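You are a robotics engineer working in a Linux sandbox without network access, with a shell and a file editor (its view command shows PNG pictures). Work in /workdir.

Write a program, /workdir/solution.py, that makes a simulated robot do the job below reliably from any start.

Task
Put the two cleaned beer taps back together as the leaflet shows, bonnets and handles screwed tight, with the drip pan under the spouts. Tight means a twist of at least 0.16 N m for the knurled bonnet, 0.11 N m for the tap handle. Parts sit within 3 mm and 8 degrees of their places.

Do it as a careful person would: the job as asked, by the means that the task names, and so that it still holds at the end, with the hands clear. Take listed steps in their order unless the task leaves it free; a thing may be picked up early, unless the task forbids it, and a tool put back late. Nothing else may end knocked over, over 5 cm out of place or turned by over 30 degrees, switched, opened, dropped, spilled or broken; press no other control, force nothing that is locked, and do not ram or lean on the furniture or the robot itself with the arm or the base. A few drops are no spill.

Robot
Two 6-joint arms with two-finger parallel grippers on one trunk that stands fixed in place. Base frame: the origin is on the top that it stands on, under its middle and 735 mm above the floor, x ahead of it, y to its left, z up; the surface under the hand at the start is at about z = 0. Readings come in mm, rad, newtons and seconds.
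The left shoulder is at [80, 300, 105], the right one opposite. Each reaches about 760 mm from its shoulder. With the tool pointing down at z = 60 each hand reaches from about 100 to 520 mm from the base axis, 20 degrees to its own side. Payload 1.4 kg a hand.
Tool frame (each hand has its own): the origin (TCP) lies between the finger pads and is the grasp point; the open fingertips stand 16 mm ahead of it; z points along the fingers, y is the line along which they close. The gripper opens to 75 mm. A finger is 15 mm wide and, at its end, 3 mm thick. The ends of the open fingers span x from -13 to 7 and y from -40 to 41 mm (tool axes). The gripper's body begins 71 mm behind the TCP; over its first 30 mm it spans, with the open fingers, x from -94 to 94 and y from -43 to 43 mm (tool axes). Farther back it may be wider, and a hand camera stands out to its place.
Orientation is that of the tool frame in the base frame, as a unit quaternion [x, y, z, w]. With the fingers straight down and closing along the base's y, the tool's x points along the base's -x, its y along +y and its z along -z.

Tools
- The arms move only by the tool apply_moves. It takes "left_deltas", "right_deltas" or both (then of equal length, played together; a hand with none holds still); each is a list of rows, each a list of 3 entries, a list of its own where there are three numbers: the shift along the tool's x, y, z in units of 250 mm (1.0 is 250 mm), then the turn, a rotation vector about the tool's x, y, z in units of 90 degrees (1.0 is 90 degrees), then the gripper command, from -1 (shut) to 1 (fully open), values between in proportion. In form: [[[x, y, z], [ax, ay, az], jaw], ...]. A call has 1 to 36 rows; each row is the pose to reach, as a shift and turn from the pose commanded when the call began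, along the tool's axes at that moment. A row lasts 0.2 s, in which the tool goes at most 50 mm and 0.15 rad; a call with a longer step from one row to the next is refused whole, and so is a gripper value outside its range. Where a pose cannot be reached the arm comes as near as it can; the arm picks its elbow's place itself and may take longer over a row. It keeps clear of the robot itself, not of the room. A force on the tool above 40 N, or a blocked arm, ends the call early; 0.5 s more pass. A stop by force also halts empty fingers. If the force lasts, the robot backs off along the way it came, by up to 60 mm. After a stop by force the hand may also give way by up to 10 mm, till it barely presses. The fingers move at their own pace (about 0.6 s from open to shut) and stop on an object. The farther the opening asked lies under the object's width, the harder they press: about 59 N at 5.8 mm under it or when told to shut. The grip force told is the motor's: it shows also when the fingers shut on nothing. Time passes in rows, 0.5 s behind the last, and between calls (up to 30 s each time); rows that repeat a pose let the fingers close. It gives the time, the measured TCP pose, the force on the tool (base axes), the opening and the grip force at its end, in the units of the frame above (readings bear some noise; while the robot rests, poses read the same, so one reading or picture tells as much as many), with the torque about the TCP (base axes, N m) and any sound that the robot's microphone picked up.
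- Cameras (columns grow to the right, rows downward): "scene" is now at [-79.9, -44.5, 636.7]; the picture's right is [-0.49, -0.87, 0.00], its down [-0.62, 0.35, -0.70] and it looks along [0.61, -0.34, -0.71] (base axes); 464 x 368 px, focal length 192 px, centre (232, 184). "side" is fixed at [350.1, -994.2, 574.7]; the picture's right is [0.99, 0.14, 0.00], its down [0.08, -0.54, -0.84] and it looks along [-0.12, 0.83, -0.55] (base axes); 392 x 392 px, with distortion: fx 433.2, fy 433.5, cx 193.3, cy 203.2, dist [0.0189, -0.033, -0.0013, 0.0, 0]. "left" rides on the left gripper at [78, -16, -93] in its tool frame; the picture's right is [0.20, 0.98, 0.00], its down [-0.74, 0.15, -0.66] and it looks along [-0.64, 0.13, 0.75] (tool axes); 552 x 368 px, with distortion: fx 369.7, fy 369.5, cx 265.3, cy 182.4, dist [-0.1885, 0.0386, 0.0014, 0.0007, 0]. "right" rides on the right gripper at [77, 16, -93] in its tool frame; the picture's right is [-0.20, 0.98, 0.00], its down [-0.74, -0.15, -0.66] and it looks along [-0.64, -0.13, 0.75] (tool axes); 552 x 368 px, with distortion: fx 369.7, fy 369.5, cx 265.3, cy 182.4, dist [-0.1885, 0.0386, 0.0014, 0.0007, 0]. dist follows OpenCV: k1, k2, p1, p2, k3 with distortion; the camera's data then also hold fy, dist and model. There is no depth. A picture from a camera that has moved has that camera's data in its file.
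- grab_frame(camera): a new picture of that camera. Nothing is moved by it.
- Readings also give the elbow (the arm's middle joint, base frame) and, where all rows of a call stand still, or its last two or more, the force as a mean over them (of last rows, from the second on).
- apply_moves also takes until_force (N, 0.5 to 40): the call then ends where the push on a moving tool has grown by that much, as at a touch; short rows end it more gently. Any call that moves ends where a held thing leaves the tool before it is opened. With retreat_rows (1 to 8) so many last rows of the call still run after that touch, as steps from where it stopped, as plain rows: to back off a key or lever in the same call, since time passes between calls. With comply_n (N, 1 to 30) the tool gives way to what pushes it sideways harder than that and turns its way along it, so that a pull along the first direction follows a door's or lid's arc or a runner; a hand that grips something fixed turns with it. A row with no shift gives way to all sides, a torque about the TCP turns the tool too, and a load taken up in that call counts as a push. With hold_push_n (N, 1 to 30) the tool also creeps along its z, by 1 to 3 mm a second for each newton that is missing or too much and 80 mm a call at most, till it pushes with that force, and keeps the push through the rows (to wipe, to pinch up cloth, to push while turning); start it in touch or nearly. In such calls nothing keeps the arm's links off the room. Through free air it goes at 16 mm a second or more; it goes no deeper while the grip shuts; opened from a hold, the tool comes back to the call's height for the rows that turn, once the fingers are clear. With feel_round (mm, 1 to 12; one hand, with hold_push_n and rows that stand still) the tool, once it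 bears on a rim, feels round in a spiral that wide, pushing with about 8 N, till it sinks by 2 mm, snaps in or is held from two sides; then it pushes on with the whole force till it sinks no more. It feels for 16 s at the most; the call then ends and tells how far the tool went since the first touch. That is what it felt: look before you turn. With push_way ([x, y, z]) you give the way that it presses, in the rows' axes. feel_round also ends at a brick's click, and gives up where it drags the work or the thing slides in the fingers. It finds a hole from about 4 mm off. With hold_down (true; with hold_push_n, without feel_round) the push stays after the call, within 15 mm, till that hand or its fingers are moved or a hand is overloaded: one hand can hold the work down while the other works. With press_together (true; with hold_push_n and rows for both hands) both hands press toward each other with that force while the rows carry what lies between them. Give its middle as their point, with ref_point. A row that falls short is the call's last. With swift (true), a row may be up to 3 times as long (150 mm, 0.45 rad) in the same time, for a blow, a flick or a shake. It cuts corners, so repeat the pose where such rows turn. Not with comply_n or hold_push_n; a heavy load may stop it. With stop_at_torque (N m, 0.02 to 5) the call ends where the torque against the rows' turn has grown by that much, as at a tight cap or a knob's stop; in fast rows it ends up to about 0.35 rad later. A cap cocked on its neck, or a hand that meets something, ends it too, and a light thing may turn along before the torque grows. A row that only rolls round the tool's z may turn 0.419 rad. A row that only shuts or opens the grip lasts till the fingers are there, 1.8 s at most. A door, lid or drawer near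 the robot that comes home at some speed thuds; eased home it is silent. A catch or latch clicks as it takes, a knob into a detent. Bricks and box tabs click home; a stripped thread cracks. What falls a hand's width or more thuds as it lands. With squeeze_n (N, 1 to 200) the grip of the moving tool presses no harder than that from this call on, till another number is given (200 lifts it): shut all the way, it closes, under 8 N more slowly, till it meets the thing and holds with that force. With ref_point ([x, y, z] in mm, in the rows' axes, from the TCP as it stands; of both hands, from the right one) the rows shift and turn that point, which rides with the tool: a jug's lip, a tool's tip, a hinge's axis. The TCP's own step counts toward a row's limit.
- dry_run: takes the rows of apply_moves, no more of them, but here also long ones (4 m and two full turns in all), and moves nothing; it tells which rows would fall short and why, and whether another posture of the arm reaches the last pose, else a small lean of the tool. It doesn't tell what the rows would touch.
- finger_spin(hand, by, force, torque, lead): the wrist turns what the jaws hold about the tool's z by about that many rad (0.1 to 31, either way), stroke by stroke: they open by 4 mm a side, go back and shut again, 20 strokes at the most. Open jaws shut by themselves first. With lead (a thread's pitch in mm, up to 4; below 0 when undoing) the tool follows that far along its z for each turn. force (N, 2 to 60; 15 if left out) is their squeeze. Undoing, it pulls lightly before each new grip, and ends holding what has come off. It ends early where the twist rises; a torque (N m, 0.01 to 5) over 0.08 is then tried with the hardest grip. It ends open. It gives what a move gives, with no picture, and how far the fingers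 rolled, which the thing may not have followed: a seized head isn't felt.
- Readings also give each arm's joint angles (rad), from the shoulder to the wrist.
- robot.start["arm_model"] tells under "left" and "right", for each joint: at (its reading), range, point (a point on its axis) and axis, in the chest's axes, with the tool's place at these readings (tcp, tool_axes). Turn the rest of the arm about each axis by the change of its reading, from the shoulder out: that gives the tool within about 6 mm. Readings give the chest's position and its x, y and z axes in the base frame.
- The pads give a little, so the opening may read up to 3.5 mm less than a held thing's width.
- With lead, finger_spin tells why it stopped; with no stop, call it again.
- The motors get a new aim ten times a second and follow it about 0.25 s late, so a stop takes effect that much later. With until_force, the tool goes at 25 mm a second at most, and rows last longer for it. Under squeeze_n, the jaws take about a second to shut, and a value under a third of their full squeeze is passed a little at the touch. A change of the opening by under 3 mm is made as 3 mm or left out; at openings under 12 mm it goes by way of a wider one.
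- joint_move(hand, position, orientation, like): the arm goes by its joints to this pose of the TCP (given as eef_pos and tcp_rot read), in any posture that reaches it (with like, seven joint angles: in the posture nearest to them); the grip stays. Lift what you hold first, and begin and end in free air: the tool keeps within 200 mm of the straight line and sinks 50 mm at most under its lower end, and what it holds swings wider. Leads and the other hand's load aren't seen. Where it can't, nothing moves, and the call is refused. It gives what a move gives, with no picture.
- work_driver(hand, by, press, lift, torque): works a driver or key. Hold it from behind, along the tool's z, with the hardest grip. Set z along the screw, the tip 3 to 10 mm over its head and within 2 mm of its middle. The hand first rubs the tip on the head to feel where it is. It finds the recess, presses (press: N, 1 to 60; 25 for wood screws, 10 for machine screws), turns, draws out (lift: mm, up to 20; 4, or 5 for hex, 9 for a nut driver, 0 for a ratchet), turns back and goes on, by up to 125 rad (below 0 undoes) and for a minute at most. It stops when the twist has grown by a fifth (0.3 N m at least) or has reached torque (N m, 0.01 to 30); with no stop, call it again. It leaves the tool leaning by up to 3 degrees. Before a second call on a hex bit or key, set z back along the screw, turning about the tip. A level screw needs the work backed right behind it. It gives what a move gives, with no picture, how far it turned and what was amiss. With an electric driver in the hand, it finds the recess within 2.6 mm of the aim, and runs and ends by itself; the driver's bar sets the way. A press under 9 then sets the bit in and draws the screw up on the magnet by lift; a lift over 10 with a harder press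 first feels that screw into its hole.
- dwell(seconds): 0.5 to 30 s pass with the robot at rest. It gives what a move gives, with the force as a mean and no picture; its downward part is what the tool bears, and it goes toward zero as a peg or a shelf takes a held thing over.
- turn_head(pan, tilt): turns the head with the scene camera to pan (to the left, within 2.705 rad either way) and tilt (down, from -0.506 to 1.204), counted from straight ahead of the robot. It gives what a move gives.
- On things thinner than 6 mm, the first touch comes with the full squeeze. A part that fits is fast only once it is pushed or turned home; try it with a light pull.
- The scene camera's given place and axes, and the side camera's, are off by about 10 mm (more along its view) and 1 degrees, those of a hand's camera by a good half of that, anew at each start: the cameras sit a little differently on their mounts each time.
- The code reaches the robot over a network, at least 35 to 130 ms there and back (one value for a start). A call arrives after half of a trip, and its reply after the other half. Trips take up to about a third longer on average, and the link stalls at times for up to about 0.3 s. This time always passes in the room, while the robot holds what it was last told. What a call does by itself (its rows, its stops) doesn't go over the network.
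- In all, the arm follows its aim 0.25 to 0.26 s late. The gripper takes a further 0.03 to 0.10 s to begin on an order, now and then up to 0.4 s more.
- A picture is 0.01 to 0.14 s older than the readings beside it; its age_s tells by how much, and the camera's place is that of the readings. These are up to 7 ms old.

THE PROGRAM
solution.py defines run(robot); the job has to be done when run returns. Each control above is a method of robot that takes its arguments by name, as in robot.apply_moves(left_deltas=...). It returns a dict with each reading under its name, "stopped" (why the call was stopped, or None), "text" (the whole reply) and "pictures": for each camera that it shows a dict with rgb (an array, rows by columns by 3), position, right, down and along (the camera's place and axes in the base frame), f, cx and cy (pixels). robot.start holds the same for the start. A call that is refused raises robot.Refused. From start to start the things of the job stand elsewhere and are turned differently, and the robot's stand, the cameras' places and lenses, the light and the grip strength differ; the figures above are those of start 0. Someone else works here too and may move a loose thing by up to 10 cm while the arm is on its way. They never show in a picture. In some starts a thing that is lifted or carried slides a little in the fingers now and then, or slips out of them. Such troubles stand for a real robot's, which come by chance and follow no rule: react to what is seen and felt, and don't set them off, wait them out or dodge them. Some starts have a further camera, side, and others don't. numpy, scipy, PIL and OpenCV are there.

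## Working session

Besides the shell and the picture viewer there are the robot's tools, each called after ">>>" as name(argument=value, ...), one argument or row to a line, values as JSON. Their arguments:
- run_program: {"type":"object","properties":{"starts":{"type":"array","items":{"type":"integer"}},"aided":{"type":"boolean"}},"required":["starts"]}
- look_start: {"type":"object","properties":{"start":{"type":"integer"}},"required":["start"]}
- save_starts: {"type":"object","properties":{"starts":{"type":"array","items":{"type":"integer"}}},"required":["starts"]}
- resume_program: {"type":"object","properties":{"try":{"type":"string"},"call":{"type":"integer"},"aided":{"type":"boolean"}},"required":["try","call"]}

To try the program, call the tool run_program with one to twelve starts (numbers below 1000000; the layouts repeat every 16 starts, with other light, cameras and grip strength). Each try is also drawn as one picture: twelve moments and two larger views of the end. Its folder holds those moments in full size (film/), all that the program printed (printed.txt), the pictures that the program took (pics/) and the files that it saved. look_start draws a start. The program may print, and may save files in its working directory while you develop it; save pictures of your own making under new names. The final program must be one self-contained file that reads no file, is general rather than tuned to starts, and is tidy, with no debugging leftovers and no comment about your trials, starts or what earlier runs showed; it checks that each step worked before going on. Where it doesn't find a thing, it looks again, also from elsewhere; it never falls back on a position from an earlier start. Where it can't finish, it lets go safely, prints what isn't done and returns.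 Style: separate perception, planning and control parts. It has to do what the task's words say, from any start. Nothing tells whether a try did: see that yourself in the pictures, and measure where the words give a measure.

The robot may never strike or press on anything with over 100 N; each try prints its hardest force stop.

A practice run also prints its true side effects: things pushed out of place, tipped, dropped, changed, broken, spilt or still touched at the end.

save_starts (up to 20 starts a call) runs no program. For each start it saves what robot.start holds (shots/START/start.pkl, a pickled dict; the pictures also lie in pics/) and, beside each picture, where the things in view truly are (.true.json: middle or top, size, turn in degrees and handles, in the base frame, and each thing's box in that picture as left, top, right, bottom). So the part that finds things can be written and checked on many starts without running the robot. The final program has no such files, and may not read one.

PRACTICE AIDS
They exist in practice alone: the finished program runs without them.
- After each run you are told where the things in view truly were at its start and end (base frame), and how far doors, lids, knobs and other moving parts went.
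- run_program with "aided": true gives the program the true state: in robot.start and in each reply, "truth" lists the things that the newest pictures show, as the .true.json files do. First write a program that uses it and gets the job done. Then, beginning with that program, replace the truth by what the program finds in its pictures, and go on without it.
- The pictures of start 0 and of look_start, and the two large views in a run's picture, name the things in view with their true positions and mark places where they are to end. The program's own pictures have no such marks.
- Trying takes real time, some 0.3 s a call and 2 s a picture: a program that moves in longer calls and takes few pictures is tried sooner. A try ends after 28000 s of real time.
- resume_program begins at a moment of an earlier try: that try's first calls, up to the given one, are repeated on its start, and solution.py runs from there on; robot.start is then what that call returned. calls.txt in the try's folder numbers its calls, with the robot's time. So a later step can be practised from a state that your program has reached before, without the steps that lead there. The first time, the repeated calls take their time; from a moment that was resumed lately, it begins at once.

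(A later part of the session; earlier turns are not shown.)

```bash
cd /workdir && cat src/60_work.py
```

```text
# ======================================================================================
# Control: looking, carrying and fitting
# ======================================================================================

PARTS = {"pan": 1, "bonnet": 2, "handle": 2, "holder": 2, "lever": 2, "seal": 2, "ring": 2}

# The fingertips' height on the part, its width there, the opening and the force, and how far above it the open fingers pass.
Grip = namedtuple("Grip", "height width opening force clear")
GRIPS = {
    "pan": Grip(7, 50, 68, 25, 22),
    "seal": Grip(1, 17, 30, 8, 12),
    "lever": Grip(10, 7.5, 30, 20, 42),
    "ring": Grip(0.5, 17, 30, 12, 14),
    "bonnet": Grip(4, 35, 52, 20, 24),
    "handle": Grip(40, 25, 46, 24, 54),
}


def overview(robot):
    """The rough poses of the board and the stand, from the head camera."""
    found = find_board_and_stand(Picture(robot.start["pictures"]["scene"]))
    for pan in (-0.7, -0.3, 0.3, 0.7):
        if found is None:
            robot.turn_head(pan=pan, tilt=0.85)
            found = find_board_and_stand(Picture(robot.grab_frame(camera="scene")["pictures"]["scene"]))
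    if found is None:
        raise Trouble("the tap stand was not found")
    return found


class Worker:
    """One arm with its camera, and what it knows of the work."""

    def __init__(self, robot):
        self.board, stand = overview(robot)
        hand = "right" if stand[1, 3] < 0 else "left"
        chain = Chain(robot.start, hand)
        self.servo = Servo(robot, hand, chain)
        first = Picture(robot.start["pictures"][hand])
        self.told_mount = inverse(self.servo.told_tool()) @ first.told_pose
        self.arm = ArmModel(chain, self.told_mount)
        self.world = World(self.arm)
        self.plan = Planner(self.world)
        self.stand = self.world.add(Thing("stand", stand), (15, 15, *STANDING, 0.05))
        self.fitted = {}
        self.held = self.taken_from = self.taken_with = self.missed_at = None

    def tool(self):
        return self.arm.forward(self.servo.joints, self.servo.sense)[0]

    def reach(self, tool, guess=None):
        joints = self.plan.joints_for(tool, guess)
        if joints is None:
            raise Trouble("a pose is out of reach")
        return joints

    def view(self):
        servo = self.servo
        picture = servo.picture(servo.hand)
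        joints = servo.chain.solve(picture.told_pose @ inverse(self.told_mount), servo.joints)
        fingers = silhouette(picture, self.arm.mount, finger_hulls(servo.opening), 3)
        return View(picture, servo.joints if joints is None else joints, servo.sense, fingers)

    def look(self):
        if self.has_dropped():
            raise Trouble(f"the {self.held.kind} is not in the fingers")
        view = self.view()
        if self.held:
            self.held.observe(view, self.arm.mount)
        self.world.observe(view)
        return view

    def has_dropped(self):
        return self.held is not None and self.servo.opening < 0.6 * GRIPS[self.taken_from.kind].width

    # ---- moving

    def travel(self, tool, opening=None, pace=25.0):
        """Goes by a clear way to this position, leaning the tool more if its reach requires it."""
        goal = self.plan.nearest(tool, 0.03)
        if goal is None:
            raise Trouble("a place is out of reach")
        widest = max(self.servo.opening, opening or 0)
        self.servo.sag *= np.abs(goal - self.servo.joints).max() < 0.3
        self.servo.follow(self.plan.route(self.servo.joints, goal, Room(self.world.things, widest, self.held)), pace, opening)

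    def line(self, tool, step):
        """The joint path of a straight move to this pose."""
        start = self.tool()
        twist, path = twist_between(start, tool), [self.servo.joints]
        count = 1 + int(max(np.linalg.norm(twist[:3]), 150 * np.linalg.norm(twist[3:])) / step)
        for i in range(count):
            path.append(self.reach(nudged(start, twist * (i + 1) / count), path[-1]))
        return np.array(path[1:])

    def slide(self, tool, step=4.0):
        self.servo.play(self.servo.leading(self.line(tool, step)))

    def rise(self, height):
        """Goes straight up, leaning the tool more if its reach requires it."""
        joints = self.plan.nearest(shifted(self.tool(), UP * height), 0.035)
        if joints is None:
            raise Trouble("the hand can't rise")
        self.slide(self.arm.forward(joints)[0])

    def glide(self, tool, step=1.0):
        """A slow and exact straight move."""
        path = self.line(tool, step)
        self.servo.shake_along(np.vstack([path] + [path[-1]] * 3))

    def rates(self, point):
        """How a point of the tool frame moves per rad of each joint."""
        tool, pivots, axes = self.arm.forward(self.servo.joints, self.servo.sense)
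        return joint_twists(pivots, axes, carry(tool, point))[:3]

    def trim(self, point, goal, across=0.35, height=0.8, tries=5):
        """Brings a point of the tool frame to the goal with the wrist and the shoulder alone."""
        for _ in range(tries):
            error, rates = goal - carry(self.tool(), point), self.rates(point)
            if np.linalg.norm(error[:2]) < across and abs(error[2]) < height:
                return
            change = np.zeros(6)
            change[[3, 4]] = np.linalg.solve(rates[:2, [3, 4]], error[:2])
            if abs((error - rates @ change)[2]) > height:
                change[[1, 3, 4]] = np.linalg.solve(rates[:, [1, 3, 4]], error)
            chosen = np.linalg.norm(rates * change, axis=0) > 0.5 * across
            self.servo.shake_to(self.servo.joints + change * chosen, chosen, 1.4, 10)

    def settle(self, tool, point, across=0.35, height=0.8):
        target = self.reach(tool, self.servo.joints)
        if self.servo.shake_to(target) > 0.007:
            self.servo.shake_to(target)
        self.trim(point, carry(tool, point), across, height)

    def dip(self, point, depth, step=0.8):
        """Lowers a point of the tool frame with the shoulder alone, so that no other joint slips."""
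        change = -depth / self.rates(point)[2, 1]
        shares = np.linspace(0, 1, 2 + int(abs(depth) / step))
        self.servo.play(self.servo.joints + np.outer(shares * change + np.sign(change) * FRICTION[1], np.eye(6)[1]))

    def above(self, tool, point, gap):
        """The pose from which a dip by the gap leads to this one."""
        joints = self.reach(tool)
        _, pivots, axes = self.arm.forward(joints)
        joints[1] += gap / joint_twists(pivots, axes, carry(tool, point))[2, 1]
        return self.arm.forward(joints)[0]

    def line_up(self, place, spot, gaps, across):
        """Brings a spot of the load to rest the last of these gaps above its place, on the arc of a dip.

        place() gives the tool's pose with the load at its place, by what is known at that moment.
        """
        def aim(gap):
            point = self.held.point(z=spot)
            return point, self.above(place(), point, gap)

        point, tool = aim(gaps[0])
        self.settle(tool, point, 1.0, 1.5)
        point, tool = aim(gaps[1])
        self.dip(point, (carry(self.tool(), point) - carry(tool, point))[2], 1.5)
        for _ in range(4):
            self.look()
            point, tool = aim(gaps[1])
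            point, tool = aim(gaps[1] - np.clip((carry(tool, point) - carry(self.tool(), point))[2], -1.5, 1.5))
            if np.linalg.norm((carry(tool, point) - carry(self.tool(), point))[:2]) < 1.25 * across:
                return
            self.trim(point, carry(tool, point), across, 1.2)

    def height_of(self, spot):
        return carry(self.tool(), self.held.point(z=spot))[2]

    def lower(self, spot, height):
        """Dips a spot of the load to this height."""
        self.dip(self.held.point(z=spot), self.height_of(spot) - height)

    def swing(self, start, pivot, angle, sink=0.0):
        """Turns the tool from the start pose about the vertical through the pivot."""
        path = [self.servo.joints]
        for share in np.linspace(0, 1, 2 + int(abs(angle) / 0.12)):
            path.append(self.reach(shifted(turned(start, pivot, UP * angle * share), -UP * sink * share), path[-1]))
        self.servo.play(self.servo.leading(path[1:]))

    # ---- finding

    def calibrate_mount(self, tool):
        """Finds how the camera sits on the hand, from the fingers in its pictures."""
        for pitch in (0.0, 0.3, 0.6):
            self.travel(leaned(tool, tool[:3, 3], self.plan.bearing(tool[:3, 3]), pitch))
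            shots = []
            for opening in (FULL_OPENING, 15, 45):
                self.servo.grip(opening)
                shots.append((self.servo.picture(self.servo.hand), self.servo.opening))
            mount = find_mount(shots, self.told_mount)
            if mount is not None:
                self.arm.mount = mount
                return
        raise Trouble("the fingers do not show in the hand camera")

    def survey(self):
        stops = self.plan.survey(self.board, self.stand.pose)
        swing = self.plan.bearing(self.tool()[:3, 3]) - self.plan.bearing(stops[0][:3, 3])
        self.calibrate_mount(turned(stops[0], self.plan.foot, UP * swing))
        for index, stop in enumerate(stops):
            self.travel(stop, FULL_OPENING, 30)
            view = self.look()
            if index:
                discover(self.world, view, self.board, PARTS)
        for kind, number in PARTS.items():
            for thing in sorted(self.world.of_kind(kind), key=lambda thing: -thing.sightings)[number:]:
                self.world.remove(thing)

    def missing(self):
        return [kind for kind, number in PARTS.items() if len(self.world.of_kind(kind)) < number]

    def find(self, kind):
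        """The loose parts of a kind. Missing ones are looked for: near where one was missed, then all over the board."""
        stops = [] if self.missed_at is None else self.plan.around(self.missed_at)
        for stop in stops + self.plan.survey(self.board, self.stand.pose, 30):
            if kind not in self.missing():
                break
            self.travel(stop, FULL_OPENING, 30)
            discover(self.world, self.look(), self.board, self.missing())
        if kind in self.missing():
            raise Trouble(f"a {kind} was not found")
        return [thing for thing in self.world.of_kind(kind) if thing not in self.fitted.values()]

    def nearest(self, kind, point):
        return min(self.find(kind), key=lambda thing: np.linalg.norm(thing.position - point))

    def miss(self, part):
        """Forgets a part that is not where it should be, along with what it stood in."""
        self.missed_at = part.position
        self.fitted = {key: thing for key, thing in self.fitted.items() if thing is not part}
        for thing in list(self.world.things):
            if thing is part or (thing.kind == "holder" and np.linalg.norm(thing.position - part.position) < 30 and not thing.shows()):
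                self.world.remove(thing)
        raise Trouble(f"the {part.kind} is not where it should be")

    # ---- taking and leaving

    def take(self, part, pitch, yaws, across=0.5):
        """Grips a part, facing along that of the yaws which leaves the hand most room."""
        grip = GRIPS[part.kind]
        room = Room([thing for thing in self.world.things if thing is not part], grip.opening)
        turn = self.plan.roomiest(part.point(z=grip.height), yaws, pitch, room) - heading(part.pose)

        def grasp(rise=0.0):
            return by_tip(part.point(z=grip.height) + UP * rise, heading(part.pose) + turn, pitch)

        self.world.loosen(part, (0.7, 0.7, 0, 0, 0, 0))
        for rise in (grip.clear + 45, grip.clear):
            self.travel(grasp(rise), grip.opening)
            self.look()
            if not part.shows():
                self.miss(part)
        self.glide(grasp(), 2.0)
        self.look()
        self.trim(TIP, carry(grasp(), TIP), across, max(across, 0.7))
        self.servo.grip(0, grip.force)
        frame = inverse(self.tool()) @ part.pose
        grip_point = carry(frame, UP * (grip.height + 4))
        self.world.remove(part)
        self.held, self.taken_from = Load(part.kind, shifted(frame, [0, -grip_point[1], 0]), grip_point * [1, 0, 1]), part
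        self.taken_with = grasp()
        self.look()

    def let_go(self, frame, spread, on=None):
        """Opens the fingers; the part is taken to come to rest near this pose."""
        part = Thing(self.taken_from.kind, frame)
        self.servo.grip(GRIPS[part.kind].opening)
        self.servo.sag[:] = 0
        self.held = None
        return self.world.add(part, spread, on)

    def put_back(self):
        """Returns the load to where it was taken from."""
        home = self.taken_from.pose
        grip, foot = GRIPS[self.taken_from.kind], LEVER_FOOT if self.taken_from.kind == "lever" else 0

        def place():
            return holding(self.held, self.taken_with, home[:3, 3] + UP * (3 - foot / 3.5))

        if np.linalg.norm((self.tool() - place())[:2, 3]) > 10:
            self.travel(shifted(place(), UP * (20 - foot)))
            self.look()
        self.line_up(place, foot, (12, 9), 0.7)
        self.lower(0, home[2, 3] - 0.5)
        part = self.let_go(upright(home[:3, 3], heading(self.tool() @ self.held.pose)), (1, 1, 0.5, 0.02, 0.02, 0.02))
        self.rise(grip.clear)
        return part

    def recover(self):
        """Empties the hand after trouble and brings it into free air."""
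        if self.has_dropped():
            self.missed_at, self.held = carry(self.tool(), TIP) * [1, 1, 0], None
        if self.held:
            self.put_back()
        self.servo.grip(min(FULL_OPENING, max(self.servo.opening + 16, 30)))
        self.servo.sag[:] = 0
        self.rise(30)
```

```bash
cd /workdir && cat src/70_steps.py src/80_job.py; cat dev/harness.py
```

```text
# ======================================================================================
# The steps of the leaflet
# ======================================================================================

PAN_TILT, PAN_LAID, PAN_PLACE = np.radians(25), -68.0, -48.8
TURNS = np.array([0.0, 0.5, -0.5, 1.0, -1.0])

# The thread's lead, the part's height when it is home, the least twist in N m, and the turn in rad that is more than enough.
Thread = namedtuple("Thread", "lead home twist turn")
THREADS = {"bonnet": Thread(1.5, 123.6, 0.16, 36), "handle": Thread(1.25, 162.3, 0.11, 30)}


def on_axis(worker, side, height):
    return worker.stand.point(NECK_X, side * NECK_Y, height)


def in_stand(worker, thing):
    return inverse(worker.stand.pose) @ thing.pose


def lay_pan(worker):
    """Lays the pan on the front of the plate, tilted so that the hand keeps clear of the spouts."""
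    def laid(shift):
        frame = pose((PAN_LAID, 0, PLATE_TOP + (PAN_LAID + 85) * np.tan(PAN_TILT) + 0.5), rotation([0, -PAN_TILT, 0]))
        options = [worker.stand.pose @ shifted(frame, shift) @ upright(0, yaw) @ inverse(worker.held.pose) for yaw in (np.pi / 2, -np.pi / 2)]
        return max(options, key=lambda tool: -tool[:3, 0] @ worker.stand.pose[:3, 1])

    pan = worker.find("pan")[0]
    bearing = worker.plan.bearing(pan.position)
    along = wrapped(heading(pan.pose) - bearing, np.pi)
    worker.take(pan, 0, bearing + np.array([along, along - np.copysign(np.pi, along)]), 1.0)
    worker.rise(30)
    worker.look()
    worker.travel(laid((-45, 0, 22)), pace=15)
    worker.look()
    worker.settle(laid((-18, 0, 7)), TIP, 1.5, 2.5)
    worker.look()
    worker.glide(laid((0, 0, 4)))
    worker.look()
    worker.trim(TIP, carry(laid((0, 0, 1)), TIP), 1.0, 1.5, 2)
    frame = worker.stand.pose @ upright((PAN_LAID, 0, PLATE_TOP), np.pi / 2)
    worker.fitted["pan"] = worker.let_go(frame, (4, 3, 2, 0.02, 0.03, 0.03), worker.stand)
    worker.rise(22)


def shove(worker, axes, start, end):
    """Pushes with the ends of the shut fingers from one point to another. All is given in the stand's frame."""
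    def at(point):
        return worker.stand.pose @ pose(point - axes @ TIP, axes)

    way, aim, aloft = unit(end - start), end, start - 32 * axes[:, 2]
    worker.travel(at(aloft), 20)
    worker.servo.grip(0, 10)
    worker.look()
    worker.glide(at(start), 3)
    worker.settle(at(start), TIP, 1.0, 1.0)
    for _ in range(4):
        worker.glide(at(aim), 1.5)
        lack = (end - carry(inverse(worker.stand.pose) @ worker.tool(), TIP)) @ way
        if lack < 0.7:
            break
        aim = aim + way * min(lack, 4)
    worker.slide(at(end - 8 * way))
    worker.slide(at(aloft))


def push_pan(worker):
    """Pushes the pan to the middle between the rails and back under the spouts."""
    pan = worker.fitted["pan"]
    for _ in range(6):
        for across in (-20, 20):
            worker.travel(worker.stand.pose @ by_tip((-112, across, 85), 0, np.radians(10)), FULL_OPENING)
            worker.look()
        if not pan.shows():
            worker.miss(pan)
        frame = in_stand(worker, pan)
        x, y, z = frame[:3, 3]
        if abs(y) > 1.6:
            side = np.sign(y)
            end = np.array([x - 5, side * (PAN_SIZE[0] / 2 + 4.2), PLATE_TOP + 14])
            shove(worker, tool_pose(0, 0, np.radians(38))[:3, :3], end + [0, y + side * 7, 0], end)
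            x, y = x, 0
        elif x < PAN_PLACE - 1.6 or abs(wrapped(heading(frame) - np.pi / 2, np.pi)) > 0.05:
            end = np.array([PAN_PLACE - PAN_SIZE[1] / 2 - 2.6, 0, PLATE_TOP + 8])
            axes = rotation([0, -PAN_TILT, 0]) @ tool_pose(0, np.pi / 2, 0)[:3, :3]
            shove(worker, axes, end + [x - PAN_PLACE - 8, 0, 0], end)
            x = PAN_PLACE
        elif z < PLATE_TOP + 2:
            return
        worker.world.remove(pan)
        pan.pose = worker.stand.pose @ upright((x, y, PLATE_TOP), np.pi / 2)
        worker.world.add(pan, (2.5, 2, 1, 0.01, 0.02, 0.03), worker.stand)
        worker.world.loosen(worker.stand, (0.5, 0.5, 0, 0, 0, 0.003), worker.fitted.values())
    raise Trouble("the pan did not get to its place")


def take_for_tap(worker, kind, side, highest, wish):
    """Takes a round part, leaning the tool as it must to hold the part at the highest level. Returns the tool's pose there."""
    plan, top = worker.plan, on_axis(worker, side, highest + GRIPS[kind].height)
    pitch = plan.least_pitch(lambda pitch: [by_tip(top, plan.bearing(top), pitch)], np.radians(wish))
    part = worker.nearest(kind, top)
    worker.take(part, pitch, plan.bearing(part.position) + TURNS, 0.45 if kind in ("seal", "ring") else 0.7)
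    worker.rise(20)
    worker.look()
    return tool_pose(top, plan.bearing(top), pitch)


def come_over(worker, place, rise):
    """Carries the load to just above its place, with a look on the way."""
    worker.travel(shifted(place(), UP * (rise + 15) - 35 * level(worker.plan.bearing(place()[:3, 3]))))
    worker.look()
    worker.travel(shifted(place(), UP * rise), pace=10)
    worker.look()


def leave_on_tap(worker, side, height, spread):
    """Lets the load go; it should come to rest at this height."""
    part = worker.let_go(upright(on_axis(worker, side, height)), (0.3, 0.3, spread, 0.02, 0.02, 1e-3), worker.stand)
    worker.fitted[part.kind, side] = part
    return part


def inspect(worker, part, side, height, least=GOOD_MATCH):
    """Looks at a part on a tap, from up to three sides. Tells whether it shows at this height."""
    worker.rise(8)
    for turn in (0, 0.45 * side, -0.3 * side):
        yaw = worker.plan.bearing(part.position) + turn
        worker.travel(by_tip(on_axis(worker, side, NECK_TOP + 40) - 35 * level(yaw), yaw, np.radians(12)), 50)
        worker.look()
        if part.shows() and part.match > least and abs(in_stand(worker, part)[2, 3] - height) < 3:
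            return True
    return False


def fit_seal(worker, side):
    tool = take_for_tap(worker, "seal", side, NECK_TOP + 10, 4)

    def place():
        return holding(worker.held, tool, on_axis(worker, side, NECK_TOP))

    come_over(worker, place, 12)
    worker.line_up(place, 0, (6, 3), 0.35)
    worker.lower(0, NECK_TOP - 1.5)
    seal = leave_on_tap(worker, side, SOCKET_FLOOR, 1)
    if not inspect(worker, seal, side, SOCKET_FLOOR, 0.65):
        worker.miss(seal)


def take_lever(worker, side, pitch):
    """Takes a lever with its tongue along the fingers' blades, as the slot will need it."""
    lever, yaws = worker.nearest("lever", on_axis(worker, side, 0)), [heading(worker.stand.pose)]
    for _ in range(3):
        worker.take(lever, pitch, yaws)
        trials, scores = np.radians(np.arange(-90, 90, 3)), 0
        for rise in (18, 8, 8):
            worker.rise(rise)
            scores = scores + tongue_scores(worker.look(), worker.arm.mount, worker.held, trials)
        worker.held.kind, worker.held.pose = "keyed lever", worker.held.pose @ upright(0, trials[scores.argmax()])
        tongue = heading(worker.tool() @ worker.held.pose)
        if abs(wrapped(tongue - heading(worker.tool()), np.pi)) < 0.4:
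            return
        lever, yaws = worker.put_back(), tongue + np.array([0, np.pi])
    raise Trouble("the lever's tongue could not be turned along the slot")


def fit_lever(worker, side):
    plan, slot = worker.plan, heading(worker.stand.pose)
    pitch = plan.least_pitch(lambda pitch: [by_tip(on_axis(worker, side, NECK_TOP + 40), slot + turn, pitch) for turn in (-0.45, 0, 0.45)], np.radians(8))

    def place(height=SOCKET_FLOOR - LEVER_FOOT, aside=0.0):
        tool = holding(worker.held, tool_pose(0, slot, pitch), worker.stand.point(NECK_X, side * NECK_Y + aside, height))
        frame = tool @ worker.held.pose
        return turned(tool, frame[:3, 3], UP * wrapped(heading(worker.stand.pose) - heading(frame), np.pi))

    take_lever(worker, side, pitch)
    come_over(worker, place, 26)
    for attempt, aside in enumerate((0, 0, 0.5, -0.5, 1.0, -1.0)):
        worker.line_up(lambda: place(aside=aside), LEVER_FOOT, (9 if attempt else 20, 6), 0.3)
        worker.lower(LEVER_FOOT, SOCKET_FLOOR - 4)
        worker.glide(place(BALL_IN_TAP - 1, aside), 0.7)
        if worker.height_of(LEVER_FOOT) < SOCKET_FLOOR - 3.5:
            break
        worker.glide(shifted(place(), UP * 9))
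    else:
        raise Trouble("the lever's tongue did not enter the slot")
    lever = leave_on_tap(worker, side, BALL_IN_TAP, 1.5)
    if not inspect(worker, lever, side, BALL_IN_TAP):
        worker.miss(lever)


def pass_over_stem(worker, tool, side, spot, clear, across):
    """Brings the hole at a spot of the load over the end of the lever's stem, from this far above."""
    lever = worker.fitted["lever", side]

    def place():
        return holding(worker.held, tool, lever.point(z=LEVER_TOP) - UP * (spot + 1))

    come_over(worker, place, clear + 5)
    worker.line_up(place, spot, (clear, 4), across)
    worker.lower(spot, lever.point(z=LEVER_TOP - 4)[2])
    worker.world.loosen(lever, (0, 0, 0, 0.015, 0.015, 0))


def fit_ring(worker, side):
    tool = take_for_tap(worker, "ring", side, BALL_IN_TAP + LEVER_TOP + 12, 8)
    pass_over_stem(worker, tool, side, 0, 8, 0.4)
    worker.glide(holding(worker.held, tool, on_axis(worker, side, NECK_TOP + 6)), 1.5)
    worker.look()
    ring = leave_on_tap(worker, side, RING_IN_TAP, 1.5)
    if not inspect(worker, ring, side, RING_IN_TAP):
        worker.miss(ring)


def put_bonnet(worker, side):
    tool = take_for_tap(worker, "bonnet", side, BALL_IN_TAP + LEVER_TOP + 10, 8)

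    def place():
        return holding(worker.held, tool, on_axis(worker, side, NECK_TOP))

    pass_over_stem(worker, tool, side, BONNET_CEILING, 22, 0.6)
    worker.glide(shifted(place(), UP * 8), 1.2)
    worker.line_up(place, 0, (8, 4), 0.4)
    worker.lower(0, BONNET_ON_THREAD - 1.5)
    worker.look()
    if worker.height_of(0) > BONNET_ON_THREAD + 2.5:
        worker.glide(shifted(place(), UP * 45), 2)
        raise Trouble("the bonnet did not go over the neck")
    leave_on_tap(worker, side, BONNET_ON_THREAD, 1)


def put_handle(worker, side):
    tool = take_for_tap(worker, "handle", side, BALL_IN_TAP + LEVER_TOP + 14, 20)
    pass_over_stem(worker, tool, side, 0, 8, 0.4)
    worker.glide(holding(worker.held, tool, on_axis(worker, side, HANDLE_ON_THREAD - 0.5)), 0.7)
    worker.look()
    if worker.height_of(0) > HANDLE_ON_THREAD + 5:
        worker.rise(15)
        raise Trouble("the handle did not go over the stem")
    leave_on_tap(worker, side, HANDLE_ON_THREAD, 1.5)


def screw_tight(worker, kind, side):
    """Turns a part down its thread stroke by stroke, until the twist has grown well beyond what is asked."""
    part, thread, grip, servo = worker.fitted[kind, side], THREADS[kind], GRIPS[kind], worker.servo

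    def tip():
        return on_axis(worker, side, in_stand(worker, part)[2, 3] + grip.height)

    others = [thing for thing in worker.world.things if thing is not worker.stand and thing not in near(worker.world.things, tip(), 30)]
    pitch, last, first = worker.plan.widest_stroke(tip(), Room(others, grip.opening))
    yaw, twists, growth = worker.plan.bearing(tip()), [], 0.0
    worker.travel(by_tip(tip(), yaw, pitch), grip.opening, 10)
    for _ in range(int(thread.turn / (first - last)) + 1):
        worker.world.loosen(part, (0, 0, 0.5, 0.005, 0.005, 0))
        worker.look()
        if np.linalg.norm(tip() - carry(worker.tool(), TIP)) > 2.5:
            servo.shake_to(worker.reach(by_tip(tip(), yaw, pitch), servo.joints), rows=8)
        spot, force = tip(), None
        while yaw - last > 0.04 and growth < 1.8 * thread.twist:
            seated = growth > 0.09
            if force != (2 if seated else 1) * grip.force:
                force = (2 if seated else 1) * grip.force
                servo.grip(0, force)
            angle = min(0.05 if seated else 0.47, yaw - last)
            sink = UP * thread.lead * angle / (2 * np.pi)
            worker.swing(by_tip(spot, yaw, pitch), spot, -angle, sink[2])
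            yaw, spot = yaw - angle, spot - sink
            twists.append(servo.reading("torque")[2])
            growth = twists[-1] - min(np.median(twists), 0.22)
        servo.grip(grip.opening)
        if growth >= 1.8 * thread.twist:
            break
        worker.swing(by_tip(spot, yaw, pitch), spot, first - yaw)
        yaw = first
    else:
        raise Trouble(f"the {kind} did not get tight")
    worker.world.loosen(part, (0, 0, 0.5, 0.005, 0.005, 0))
    worker.look()
    worker.rise(grip.clear / 2)
    if in_stand(worker, part)[2, 3] > thread.home + 1.5:
        raise Trouble(f"the {kind} is stuck before it is home")
# ======================================================================================
# The job
# ======================================================================================

MOST_TRIES = 5
TAPS = {"right": -1, "left": 1}


def leaflet():
    """The tasks in their order: a name, the key of the part, and the steps that put it in place and finish it."""
    tasks = [("drip pan", "pan", lay_pan, push_pan)]
    for kind, put in (("seal", fit_seal), ("lever", fit_lever), ("ring", fit_ring), ("bonnet", put_bonnet), ("handle", put_handle)):
        for tap, side in TAPS.items():
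            finish = partial(screw_tight, kind=kind, side=side) if kind in THREADS else None
            tasks.append((f"{kind} of the {tap} tap", (kind, side), partial(put, side=side), finish))
    return tasks


def carry_out(worker, key, put, finish):
    """Does one task, beginning anew after trouble."""
    for tries_left in reversed(range(MOST_TRIES)):
        try:
            if key not in worker.fitted:
                put(worker)
            if finish:
                finish(worker)
            return
        except Trouble:
            if not tries_left:
                raise
            worker.recover()


def withdraw(worker):
    """Leaves the hand empty and well away from the taps."""
    try:
        worker.recover()
        worker.travel(worker.plan.outlook(worker.plan.bearing(worker.stand.position) - 0.5, 200, 200, 20), FULL_OPENING)
    except (Trouble, worker.servo.robot.Refused) as trouble:
        worker.servo.grip(FULL_OPENING)
        print(f"The hand could not withdraw: {trouble}.")


def run(robot):
    tasks, worker = leaflet(), None
    try:
        worker = Worker(robot)
        worker.survey()
        while tasks:
            carry_out(worker, *tasks[0][1:])
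            tasks.pop(0)
        print("Both taps are put together and the drip pan is in place.")
    except (Trouble, robot.Refused) as trouble:
        print(f"Stopped because {trouble}. Not done: {', '.join(task[0] for task in tasks)}.")
    if worker:
        withdraw(worker)
# ---- dev harness
import pickle,time,sys,traceback
np.set_printoptions(precision=1,suppress=True,linewidth=200)
class Rec:
    def __init__(s,robot):
        s._r=robot; s.start=robot.start; s.Refused=robot.Refused; s.n=0; s.log=[]; s.clock=0; s.truth=None
    def __getattr__(s,n):
        if n.startswith('_'): raise AttributeError(n)
        f=getattr(s._r,n)
        def g(**kw):
            s.n+=1; r=f(**kw); s.clock=r.get('clock',s.clock); s.truth=r.get('truth',s.truth)
            if n not in ('grab_frame','dry_run'):
                if r['stopped'] or any(not l.startswith(('left_','right','chest','head','clock')) for l in r['text'].strip().split('\n')): say('!!',n,[l for l in r['text'].split('\n') if not l.startswith(('left_','right','chest','head','clock'))])
            if n=='grab_frame':
                d=dict(r['pictures'][kw['camera']]); d['rgb']=cv2.imencode('.png',np.asarray(d['rgb']))[1]; pickle.dump(d,open(f'pic{s.n:04d}.pkl','wb'))
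            s.log.append((s.n,n,{k:v for k,v in r.items() if k!='pictures' and not k.startswith('left')}))
            return r
        return g
    def __getstate__(s): return dict(n=s.n)
REC=None; TRACE=open('trace.txt','w'); NV=[0]
def say(*a):
    print(f'[{REC.n}|{REC.clock:.0f}]',*a,file=TRACE,flush=True)
def save_view(w,view,tag=''):
    pic=view.picture; cam=w.world.camera(view); NV[0]+=1
    d=dict(joints=view.joints,sense=view.sense,lens=(pic.focal,pic.centre,pic.distortion),cam=cam,mount=w.arm.mount,tool=w.arm.forward(view.joints,view.sense)[0],opening=w.servo.opening,
           things=[(t.kind,t.pose) for t in w.world.things],held=getattr(w,'held',None) and (w.held.kind,w.held.pose),n=REC.n,tag=tag)
    pickle.dump(d,open(f'view{REC.n:04d}.pkl','wb'))
_look=Worker.look
def look(w,*a,**k):
    before=w.tool(); v=_look(w,*a,**k); e=twist_between(before,w.tool())*[1,1,1,1e3,1e3,1e3]
    h=getattr(w,'held',None)
    say('look',w.tool()[:3,3],'corr',e,' '.join(f'{t.kind[:2]}{t.match*100:.0f}' for t in w.world.things if t.seen>=10 and (t.kind not in('holder',) and (t.match<.6 or t.kind=='stand' or np.linalg.norm((t.position-w.tool()[:3,3])[:2])<60))),*(['held',h.position,np.degrees(h.pose[:3,2]),round(h.match,2),h.seen] if h else []))
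    save_view(w,v); return v
Worker.look=look
def checkpoint(w,name):
    pickle.dump(w.__dict__ and dump_state(w),open(f'ck_{name}.pkl','wb')); say('CHECKPOINT',name,'call',REC.n)
def dump_state(o,memo=None):
    memo={} if memo is None else memo
    if id(o) in memo: return memo[id(o)]
    if isinstance(o,Rec): return ('@robot',)
    if type(o).__name__ in globals() and isinstance(globals()[type(o).__name__],type) and hasattr(o,'__dict__') and type(o).__module__==Rec.__module__:
        r=memo[id(o)]={'@class':type(o).__name__}; r.update({k:dump_state(v,memo) for k,v in o.__dict__.items()}); return r
    if isinstance(o,list): return [dump_state(v,memo) for v in o]
    if isinstance(o,dict): return {k:dump_state(v,memo) for k,v in o.items() if k!='pictures'}
    return o
def load_state(o,memo=None):
    memo={} if memo is None else memo
    if id(o) in memo: return memo[id(o)]
    if isinstance(o,tuple) and len(o)==1 and o[0]=='@robot': return REC
    if isinstance(o,dict) and '@class' in o:
        r=memo[id(o)]=object.__new__(globals()[o['@class']]); r.__dict__.update({k:load_state(v,memo) for k,v in o.items() if k!='@class'}); return r
    if isinstance(o,list): return [load_state(v,memo) for v in o]
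    if isinstance(o,dict): return {k:load_state(v,memo) for k,v in o.items()}
    return o
def restore(run,name):
    return load_state(pickle.load(open(f'/workdir/runs/{run}/ck_{name}.pkl','rb')))
def sync(w): w.servo._take(REC.start); w.servo.rest()
def st(w,tag,*names):
    S=w.servo; say(tag,'lag',(S.command-S.joints)*1e3,'F',S.reading('ft_force'),'T',np.round(S.reading('torque'),2).tolist(),'tip',carry(inverse(w.stand.pose)@w.tool(),TIP),'yaw',round(np.degrees(wrapped(heading(w.tool())+np.pi)),1),tru(*names))
real_run=run
def main(robot): real_run(robot)
def run(robot):
    global REC
    REC=Rec(robot); t0=time.time(); pickle.dump(dict(robot.start),open('start.pkl','wb'))
    try: main(REC)
    except Exception: say(traceback.format_exc()); print(traceback.format_exc()[-900:])
    finally: pickle.dump(REC.log,open('log.pkl','wb')); print('real',round(time.time()-t0),'cpu',round(time.process_time()),'calls',REC.n)
def _wrap(cls,name,after):
    f=getattr(cls,name)
    def g(s,*a,**k):
        n=REC.n; r=f(s,*a,**k); after(s,REC.n-n,*a,**k); return r
    setattr(cls,name,g)
_wrap(Worker,'trim',lambda w,n,point,goal,*a,**k: say('trim',n,np.round(goal-carry(w.tool(),point),2).tolist()))
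_wrap(Worker,'glide',lambda w,n,tool,*a,**k: say('glide err',twist_between(w.tool(),tool)*[1,1,1,1e3,1e3,1e3],'F',w.servo.reading('ft_force')))
_wrap(Worker,'dip',lambda w,n,point,depth,*a,**k: say('dip',depth,'at',carry(inverse(w.stand.pose)@w.tool(),point),'F',w.servo.reading('ft_force')))
_wrap(Servo,'grip',lambda s,n,*a,**k: say('grip',a,s.opening,s.reading('finger_force')))
_wrap(Servo,'shake_to',lambda s,n,target,chosen=1.0,*a,**k: say('  shake',np.round((target-s.joints)*1e3,1)*chosen,'sag',s.sag*1e3))
_wrap(Worker,'slide',lambda w,n,tool,*a,**k: say('slide err',twist_between(w.tool(),tool)*[1,1,1,1e3,1e3,1e3],'F',w.servo.reading('ft_force')))
def rel(w,t): f=inverse(w.stand.pose)@t.pose; return t.kind,f[:3,3],np.degrees([heading(f),f[0,2],f[1,2]]),round(t.match,2)
def by_y(w,kind,high=False): return sorted([t for t in w.world.of_kind(kind) if (t.position[2]>100)==high],key=lambda t:t.position[1])
def tru(*names):
    return [(t['name'].split()[-1],t['centre'],t['yaw'],t['tilt'],t['foot_top_z']) for t in REC.truth or [] if t['name'].split()[-1] in names and (t['centre'][2]>100 or 'pan' in t['name'])]

def _tinit(s,m): Exception.__init__(s,m); say('TROUBLE',m,' <- '+' '.join(f.name for f in traceback.extract_stack()[-6:-1]))
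Trouble.__init__=_tinit
_carry_out=carry_out
def carry_out(w,key,put,finish):
    name=key if isinstance(key,str) else f'{key[0]}{key[1]}'
    checkpoint(w,name)
    def fin(w): checkpoint(w,name+'f'); finish(w)
    _carry_out(w,key,put,finish and fin); k=key if isinstance(key,str) else key[0]
    say('DONE',name,*rel(w,w.fitted[key]),tru(k))
def go_on(w,first,last=None):
    names=[t[1] if isinstance(t[1],str) else f'{t[1][0]}{t[1][1]}' for t in leaflet()]
    try:
        for t in leaflet()[names.index(first):None if last is None else names.index(last)+1]: carry_out(w,*t[1:])
    except Trouble as e: print('stopped',e)
    if last is None: withdraw(w)
    else: checkpoint(w,'end')
_wrap(Worker,'swing',lambda w,n,start,pivot,angle,*a,**k: say('swing',round(angle,2),'T',round(w.servo.reading('torque')[2],2),'off',pivot-carry(w.tool(),TIP)))
_wrap(Worker,'survey',lambda w,n: say('SURVEY',[(t.kind,t.position.round().astype(int).tolist(),t.sightings) for t in w.world.things]))
_wrap(Worker,'let_go',lambda w,n,*a,**k: say('let go',tru(w.taken_from.kind)))
_inspect=inspect
def inspect(w,part,*a,**k):
    r=_inspect(w,part,*a,**k); say('inspect',r,*rel(w,part),part.seen,tru(part.kind)); return r
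_shove=shove
def shove(w,axes,start,end):
    say('shove',start,end,*rel(w,w.fitted['pan']),tru('pan')); _shove(w,axes,start,end)
```

```bash
cd /workdir && sed -i 's/"handle": Thread(1.25, 162.3, 0.11, 30)/"handle": Thread(1.25, 160.2, 0.11, 40)/' src/70_steps.py && python dev/build.py solution.py dev/harness.py && python -c "import pyflakes" ; cat dev/build.py dev/t.sh dev/fake.py
```

```text
"""concatenate src into a module; usage: build.py out [extra files]"""
import glob,sys
def source(extra=()):
    return ''.join(open(f).read() for f in sorted(glob.glob('/workdir/src/*.py'))+list(extra)).rstrip()+'\n'
if __name__=='__main__':
    open(sys.argv[1],'w').write(source(sys.argv[2:]))
#!/bin/bash
# t.sh run [from to [regex]]
python /workdir/dev/tr.py $1 ${2:-0} ${3:-99999} "${4:-.}" | grep -v ' shake' | sed -E "s/\.0([],])/\1/g" | cut -c1-${W:-260}
"""kinematic dry run of solution.py's main from a checkpoint (no pictures)"""
import sys,pickle,os,numpy as np
os.makedirs('/workdir/tmp/fake',exist_ok=True); os.chdir('/workdir/tmp/fake'); sys.path.insert(0,'/workdir')
import solution as M
from scipy.spatial.transform import Rotation
class Fake:
    Refused=Exception
    def __init__(s): s.start={}; s.t=0
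    def apply_moves(s,right_deltas,**k):
        S=W.servo; T0=S.chain.forward(S.command)[0]; last=T0; q=S.command
        for r in right_deltas:
            T=T0@M.pose(np.array(r[0])*250,M.rotation(np.array(r[1])*np.pi/2)); d=M.twist_between(last,T); assert np.linalg.norm(d[:3])<50 and np.linalg.norm(d[3:])<.15,d; last=T
        q=S.chain.solve(T,q); q=np.clip(S.joints,q-M.FRICTION,q+M.FRICTION) if np.abs(q-S.joints).max()>.03 else q; T=S.chain.forward(q)[0]; s.t+=.2*len(right_deltas)+.5; o=(r[2]+1)*37.5
        return {'text':'','stopped':None,'clock':s.t,'right_eef_pos':T[:3,3],'right_tcp_rot':Rotation.from_matrix(T[:3,:3]).as_quat(),'right_joint angles':np.insert(q,2,0),'right_opening':o if o>1 else 17,'right_finger_force':0,'right_ft_force':np.zeros(3),'right_torque':np.zeros(3)}
M.REC=M.Rec(Fake()); W=M.restore(sys.argv[1],sys.argv[2]); W.riders=getattr(W,'riders',[]); W.held=getattr(W,'held',None); W.servo.chain.high[2]=M.ELBOW_LIMIT
M.Worker.look=lambda w,*a:None; M.tongue_scores=lambda v,m,l,y:np.cos(2*(y-TY.pop(0))); TY=[1.57]*3+[0]*99
w=W; exec(sys.argv[3],dict(vars(M),w=W)); print('ok',M.REC.n,M.REC.clock)Traceback (most recent call last):
  File "<string>", line 1, in <module>
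    import pyflakes
ModuleNotFoundError: No module named 'pyflakes'
```

>>> run_program(
  starts=[0,1,2,3,4,6],
  aided=true,
)

```text
start 0: the program ran to its end; ended at 1747 s after 941 calls; force stops 0; side effects: none; picture: runs/023_start0/film.png
truly, at the start (base frame, mm): tap seal middle [280.0, -100.0, 19.0], turned -90.0 degrees; tap lever middle [355.0, -100.0, 42.0], turned -90.0 degrees; bearing ring middle [280.0, -35.0, 20.0], turned -90.0 degrees; tap seal middle [280.0, -420.0, 19.0], turned -90.0 degrees; tap lever middle [355.0, -420.0, 42.0], turned 0.0 degrees; bearing ring middle [280.0, -485.0, 20.0], turned -90.0 degrees; drip pan middle [350.0, -570.0, 18.0], turned 0.0 degrees; knurled bonnet middle [360.0, -20.0, 19.0], turned -90.0 degrees; tap handle middle [440.0, -60.0, 53.0], turned -90.0 degrees; knurled bonnet middle [360.0, -500.0, 19.0], turned -90.0 degrees; tap handle middle [440.0, -460.0, 53.0], turned -90.0 degrees; wash basket middle [355.0, 302.0, 50.0], turned 0.0 degrees; tap leaflet middle [641.0, 87.0, 133.0], turned -84.0 degrees; tap board middle [350.0, -260.0, 13.0], turned -90.0 degrees; tap stand middle [377.0, -266.0, 77.0], turned -90.0 degrees; small wooden bin middle [425.0, -790.0, 38.0], turned -90.0 degrees
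truly, at the end (base frame, mm): tap seal middle [370.0, -218.0, 132.0], turned -119.0 degrees; tap lever middle [370.0, -218.0, 151.0], turned -88.0 degrees; bearing ring middle [370.0, -218.0, 145.0], turned -127.0 degrees; tap seal middle [369.0, -314.0, 132.0], turned -50.0 degrees; tap lever middle [369.0, -314.0, 151.0], turned -88.0 degrees; bearing ring middle [369.0, -314.0, 145.0], turned -52.0 degrees; drip pan middle [327.0, -265.0, 32.0], turned 89.0 degrees; knurled bonnet middle [370.0, -218.0, 142.0], turned 106.0 degrees; tap handle middle [370.0, -218.0, 213.0], turned -108.0 degrees; knurled bonnet middle [369.0, -314.0, 142.0], turned 167.0 degrees; tap handle middle [369.0, -314.0, 213.0], turned -69.0 degrees; wash basket middle [355.0, 302.0, 50.0], turned 0.0 degrees; tap stand middle [378.0, -266.0, 77.0], turned -90.0 degrees; tap board middle [350.0, -260.0, 13.0], turned -90.0 degrees; tap leaflet middle [641.0, 87.0, 133.0], turned -84.0 degrees
Both taps are put together and the drip pan is in place.
real 2458 cpu 73 calls 941

start 1: the program ran to its end; ended at 960 s after 516 calls; force stops 0; side effects: none; picture: runs/023_start1/film.png
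truly, at the start (base frame, mm): tap seal middle [280.0, -100.0, 19.0], turned -90.0 degrees; tap lever middle [355.0, -100.0, 42.0], turned -90.0 degrees; bearing ring middle [280.0, -35.0, 20.0], turned -90.0 degrees; tap seal middle [280.0, -420.0, 19.0], turned -90.0 degrees; tap lever middle [355.0, -420.0, 42.0], turned 0.0 degrees; bearing ring middle [280.0, -485.0, 20.0], turned -90.0 degrees; drip pan middle [350.0, -570.0, 18.0], turned 0.0 degrees; knurled bonnet middle [360.0, -20.0, 19.0], turned -90.0 degrees; tap handle middle [440.0, -60.0, 53.0], turned -90.0 degrees; knurled bonnet middle [360.0, -500.0, 19.0], turned -90.0 degrees; tap handle middle [440.0, -460.0, 53.0], turned -90.0 degrees; wash basket middle [355.0, 302.0, 50.0], turned 0.0 degrees; tap leaflet middle [648.0, 58.0, 133.0], turned -88.0 degrees; tap board middle [350.0, -260.0, 13.0], turned -90.0 degrees; tap stand middle [380.0, -260.0, 77.0], turned -90.0 degrees; small wooden bin middle [425.0, -790.0, 38.0], turned -90.0 degrees
truly, at the end (base frame, mm): tap seal middle [372.0, -212.0, 133.0], turned -117.0 degrees; tap lever middle [372.0, -212.0, 152.0], turned -90.0 degrees; bearing ring middle [372.0, -212.0, 146.0], turned -125.0 degrees; tap seal middle [372.0, -308.0, 132.0], turned -62.0 degrees; tap lever middle [372.0, -308.0, 151.0], turned -89.0 degrees; bearing ring middle [372.0, -309.0, 145.0], turned -50.0 degrees; drip pan middle [330.0, -260.0, 32.0], turned 90.0 degrees; knurled bonnet middle [376.0, 5.0, 19.0], turned -72.0 degrees; tap handle middle [440.0, -60.0, 53.0], turned -90.0 degrees; knurled bonnet middle [372.0, -308.0, 142.0], turned 168.0 degrees; tap handle middle [440.0, -460.0, 53.0], turned -90.0 degrees; wash basket middle [355.0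, 302.0, 50.0], turned 0.0 degrees; tap stand middle [380.0, -260.0, 77.0], turned -90.0 degrees; tap board middle [350.0, -260.0, 13.0], turned -90.0 degrees; tap leaflet middle [648.0, 58.0, 133.0], turned -88.0 degrees
Stopped because the bonnet is not in the fingers. Not done: bonnet of the left tap, handle of the right tap, handle of the left tap.
real 1278 cpu 51 calls 516

start 2: the program ran to its end; ended at 1517 s after 834 calls; force stops 0; side effects: none; picture: runs/023_start2/film.png
truly, at the start (base frame, mm): tap lever middle [355.0, -100.0, 42.0], turned -90.0 degrees; bearing ring middle [280.0, -35.0, 20.0], turned -90.0 degrees; tap seal middle [280.0, -420.0, 19.0], turned -90.0 degrees; tap lever middle [355.0, -420.0, 42.0], turned 0.0 degrees; bearing ring middle [280.0, -485.0, 20.0], turned -90.0 degrees; drip pan middle [350.0, -570.0, 18.0], turned 0.0 degrees; knurled bonnet middle [360.0, -20.0, 19.0], turned -90.0 degrees; tap handle middle [440.0, -60.0, 53.0], turned -90.0 degrees; knurled bonnet middle [360.0, -500.0, 19.0], turned -90.0 degrees; tap handle middle [440.0, -460.0, 53.0], turned -90.0 degrees; wash basket middle [355.0, 302.0, 50.0], turned 0.0 degrees; tap board middle [350.0, -260.0, 13.0], turned -90.0 degrees; tap stand middle [380.0, -260.0, 77.0], turned -90.0 degrees; tap leaflet middle [656.0, 5.0, 133.0], turned -90.0 degrees; small wooden bin middle [425.0, -790.0, 38.0], turned -90.0 degrees
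truly, at the end (base frame, mm): tap lever middle [372.0, -211.0, 151.0], turned -91.0 degrees; bearing ring middle [372.0, -212.0, 145.0], turned -126.0 degrees; tap lever middle [372.0, -307.0, 151.0], turned -91.0 degrees; drip pan middle [330.0, -260.0, 32.0], turned 90.0 degrees; knurled bonnet middle [372.0, -212.0, 142.0], turned 103.0 degrees; tap handle middle [372.0, -211.0, 213.0], turned -101.0 degrees; knurled bonnet middle [372.0, -308.0, 142.0], turned 172.0 degrees; tap handle middle [372.0, -307.0, 213.0], turned -64.0 degrees; wash basket middle [355.0, 302.0, 50.0], turned 0.0 degrees; tap stand middle [380.0, -260.0, 77.0], turned -90.0 degrees; tap board middle [350.0, -260.0, 13.0], turned -90.0 degrees; tap leaflet middle [656.0, 5.0, 133.0], turned -90.0 degrees
Both taps are put together and the drip pan is in place.
real 2223 cpu 71 calls 834

start 3: the program ran to its end; ended at 199 s after 122 calls; force stops 0; side effects: none; picture: runs/023_start3/film.png
truly, at the start (base frame, mm): tap seal middle [280.0, -100.0, 19.0], turned -90.0 degrees; tap lever middle [355.0, -100.0, 42.0], turned -90.0 degrees; bearing ring middle [280.0, -35.0, 20.0], turned -90.0 degrees; tap seal middle [280.0, -420.0, 19.0], turned -90.0 degrees; tap lever middle [355.0, -420.0, 42.0], turned 0.0 degrees; bearing ring middle [280.0, -485.0, 20.0], turned -90.0 degrees; drip pan middle [350.0, -570.0, 18.0], turned 0.0 degrees; knurled bonnet middle [360.0, -20.0, 19.0], turned -90.0 degrees; tap handle middle [440.0, -60.0, 53.0], turned -90.0 degrees; knurled bonnet middle [360.0, -500.0, 19.0], turned -90.0 degrees; tap handle middle [440.0, -460.0, 53.0], turned -90.0 degrees; wash basket middle [355.0, 302.0, 50.0], turned 0.0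 degrees; tap board middle [350.0, -260.0, 13.0], turned -90.0 degrees; tap stand middle [377.0, -266.0, 77.0], turned -90.0 degrees; small wooden bin middle [425.0, -790.0, 38.0], turned -90.0 degrees; tap leaflet middle [656.0, -23.0, 133.0], turned -89.0 degrees
truly, at the end (base frame, mm): tap seal middle [280.0, -100.0, 19.0], turned -90.0 degrees; tap lever middle [355.0, -100.0, 42.0], turned -90.0 degrees; bearing ring middle [280.0, -35.0, 20.0], turned -90.0 degrees; tap seal middle [280.0, -420.0, 19.0], turned -90.0 degrees; tap lever middle [355.0, -420.0, 42.0], turned 0.0 degrees; bearing ring middle [280.0, -485.0, 20.0], turned -90.0 degrees; drip pan middle [307.0, -264.0, 32.0], turned 87.0 degrees; knurled bonnet middle [360.0, -20.0, 19.0], turned -90.0 degrees; tap handle middle [440.0, -60.0, 53.0], turned -90.0 degrees; knurled bonnet middle [360.0, -500.0, 19.0], turned -90.0 degrees; tap handle middle [440.0, -460.0, 53.0], turned -90.0 degrees; wash basket middle [355.0, 302.0, 50.0], turned 0.0 degrees; tap stand middle [377.0, -266.0, 77.0], turned -90.0 degrees; tap board middle [350.0, -260.0, 13.0], turned -90.0 degrees; tap leaflet middle [656.0, -23.0, 133.0], turned -89.0 degrees
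Stopped because the pan is not where it should be. Not done: drip pan, seal of the right tap, seal of the left tap, lever of the right tap, lever of the left tap, ring of the right tap, ring of the left tap, bonnet of the right tap, bonnet of the left tap, handle of the right tap, handle of the left tap.
real 161 cpu 18 calls 122

start 4: the program ran to its end; ended at 260 s after 225 calls; force stops 0; side effects: none; picture: runs/023_start4/film.png
truly, at the start (base frame, mm): tap seal middle [280.0, -100.0, 19.0], turned -90.0 degrees; tap lever middle [355.0, -100.0, 42.0], turned -90.0 degrees; bearing ring middle [280.0, -35.0, 20.0], turned -90.0 degrees; tap seal middle [280.0, -420.0, 19.0], turned -90.0 degrees; tap lever middle [355.0, -420.0, 42.0], turned 0.0 degrees; bearing ring middle [280.0, -485.0, 20.0], turned -90.0 degrees; drip pan middle [350.0, -570.0, 18.0], turned 0.0 degrees; knurled bonnet middle [360.0, -20.0, 19.0], turned -90.0 degrees; tap handle middle [440.0, -60.0, 53.0], turned -90.0 degrees; knurled bonnet middle [360.0, -500.0, 19.0], turned -90.0 degrees; tap handle middle [440.0, -460.0, 53.0], turned -90.0 degrees; wash basket middle [355.0, 302.0, 50.0], turned 0.0 degrees; tap leaflet middle [629.0, 45.0, 133.0], turned -92.0 degrees; tap board middle [350.0, -260.0, 13.0], turned -90.0 degrees; small wooden bin middle [425.0, -790.0, 38.0], turned -90.0 degrees; tap stand middle [380.0, -260.0, 77.0], turned -90.0 degrees
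truly, at the end (base frame, mm): tap seal middle [280.0, -100.0, 19.0], turned -90.0 degrees; tap lever middle [355.0, -100.0, 42.0], turned -90.0 degrees; bearing ring middle [280.0, -35.0, 20.0], turned -90.0 degrees; tap seal middle [280.0, -420.0, 19.0], turned -90.0 degrees; tap lever middle [355.0, -420.0, 42.0], turned 0.0 degrees; bearing ring middle [280.0, -485.0, 20.0], turned -90.0 degrees; drip pan middle [308.0, -268.0, 36.0], turned 88.0 degrees; knurled bonnet middle [360.0, -20.0, 19.0], turned -90.0 degrees; tap handle middle [440.0, -60.0, 53.0], turned -90.0 degrees; knurled bonnet middle [360.0, -500.0, 19.0], turned -90.0 degrees; tap handle middle [440.0, -460.0, 53.0], turned -90.0 degrees; wash basket middle [355.0, 302.0, 50.0], turned 0.0 degrees; tap stand middle [380.0, -260.0, 77.0], turned -90.0 degrees; tap board middle [350.0, -260.0, 13.0], turned -90.0 degrees; tap leaflet middle [629.0, 45.0, 133.0], turned -92.0 degrees
Stopped because a pan was not found. Not done: drip pan, seal of the right tap, seal of the left tap, lever of the right tap, lever of the left tap, ring of the right tap, ring of the left tap, bonnet of the right tap, bonnet of the left tap, handle of the right tap, handle of the left tap.
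real 226 cpu 39 calls 225

start 6: the program ran to its end; ended at 1655 s after 874 calls; force stops 0; side effects: none; picture: runs/023_start6/film.png
truly, at the start (base frame, mm): tap lever middle [355.0, -100.0, 42.0], turned -90.0 degrees; bearing ring middle [280.0, -35.0, 20.0], turned -90.0 degrees; tap seal middle [280.0, -420.0, 19.0], turned -90.0 degrees; tap lever middle [355.0, -420.0, 42.0], turned 0.0 degrees; bearing ring middle [280.0, -485.0, 20.0], turned -90.0 degrees; drip pan middle [350.0, -570.0, 18.0], turned 0.0 degrees; knurled bonnet middle [360.0, -20.0, 19.0], turned -90.0 degrees; tap handle middle [440.0, -60.0, 53.0], turned -90.0 degrees; knurled bonnet middle [360.0, -500.0, 19.0], turned -90.0 degrees; tap handle middle [440.0, -460.0, 53.0], turned -90.0 degrees; wash basket middle [355.0, 302.0, 50.0], turned 0.0 degrees; tap board middle [350.0, -260.0, 13.0], turned -90.0 degrees; tap leaflet middle [628.0, 8.0, 133.0], turned -91.0 degrees; tap stand middle [380.0, -260.0, 77.0], turned -90.0 degrees; small wooden bin middle [425.0, -790.0, 38.0], turned -90.0 degrees
truly, at the end (base frame, mm): tap lever middle [372.0, -212.0, 151.0], turned -93.0 degrees; bearing ring middle [372.0, -212.0, 145.0], turned -124.0 degrees; tap lever middle [372.0, -308.0, 151.0], turned -90.0 degrees; bearing ring middle [372.0, -308.0, 145.0], turned -52.0 degrees; drip pan middle [332.0, -261.0, 32.0], turned 90.0 degrees; knurled bonnet middle [372.0, -212.0, 142.0], turned 105.0 degrees; tap handle middle [372.0, -212.0, 213.0], turned -107.0 degrees; knurled bonnet middle [372.0, -308.0, 142.0], turned 167.0 degrees; tap handle middle [372.0, -308.0, 213.0], turned -68.0 degrees; wash basket middle [355.0, 302.0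, 50.0], turned 0.0 degrees; tap stand middle [380.0, -260.0, 77.0], turned -90.0 degrees; tap board middle [350.0, -260.0, 13.0], turned -90.0 degrees; tap leaflet middle [628.0, 8.0, 133.0], turned -91.0 degrees
Both taps are put together and the drip pan is in place.
real 2337 cpu 74 calls 874
```

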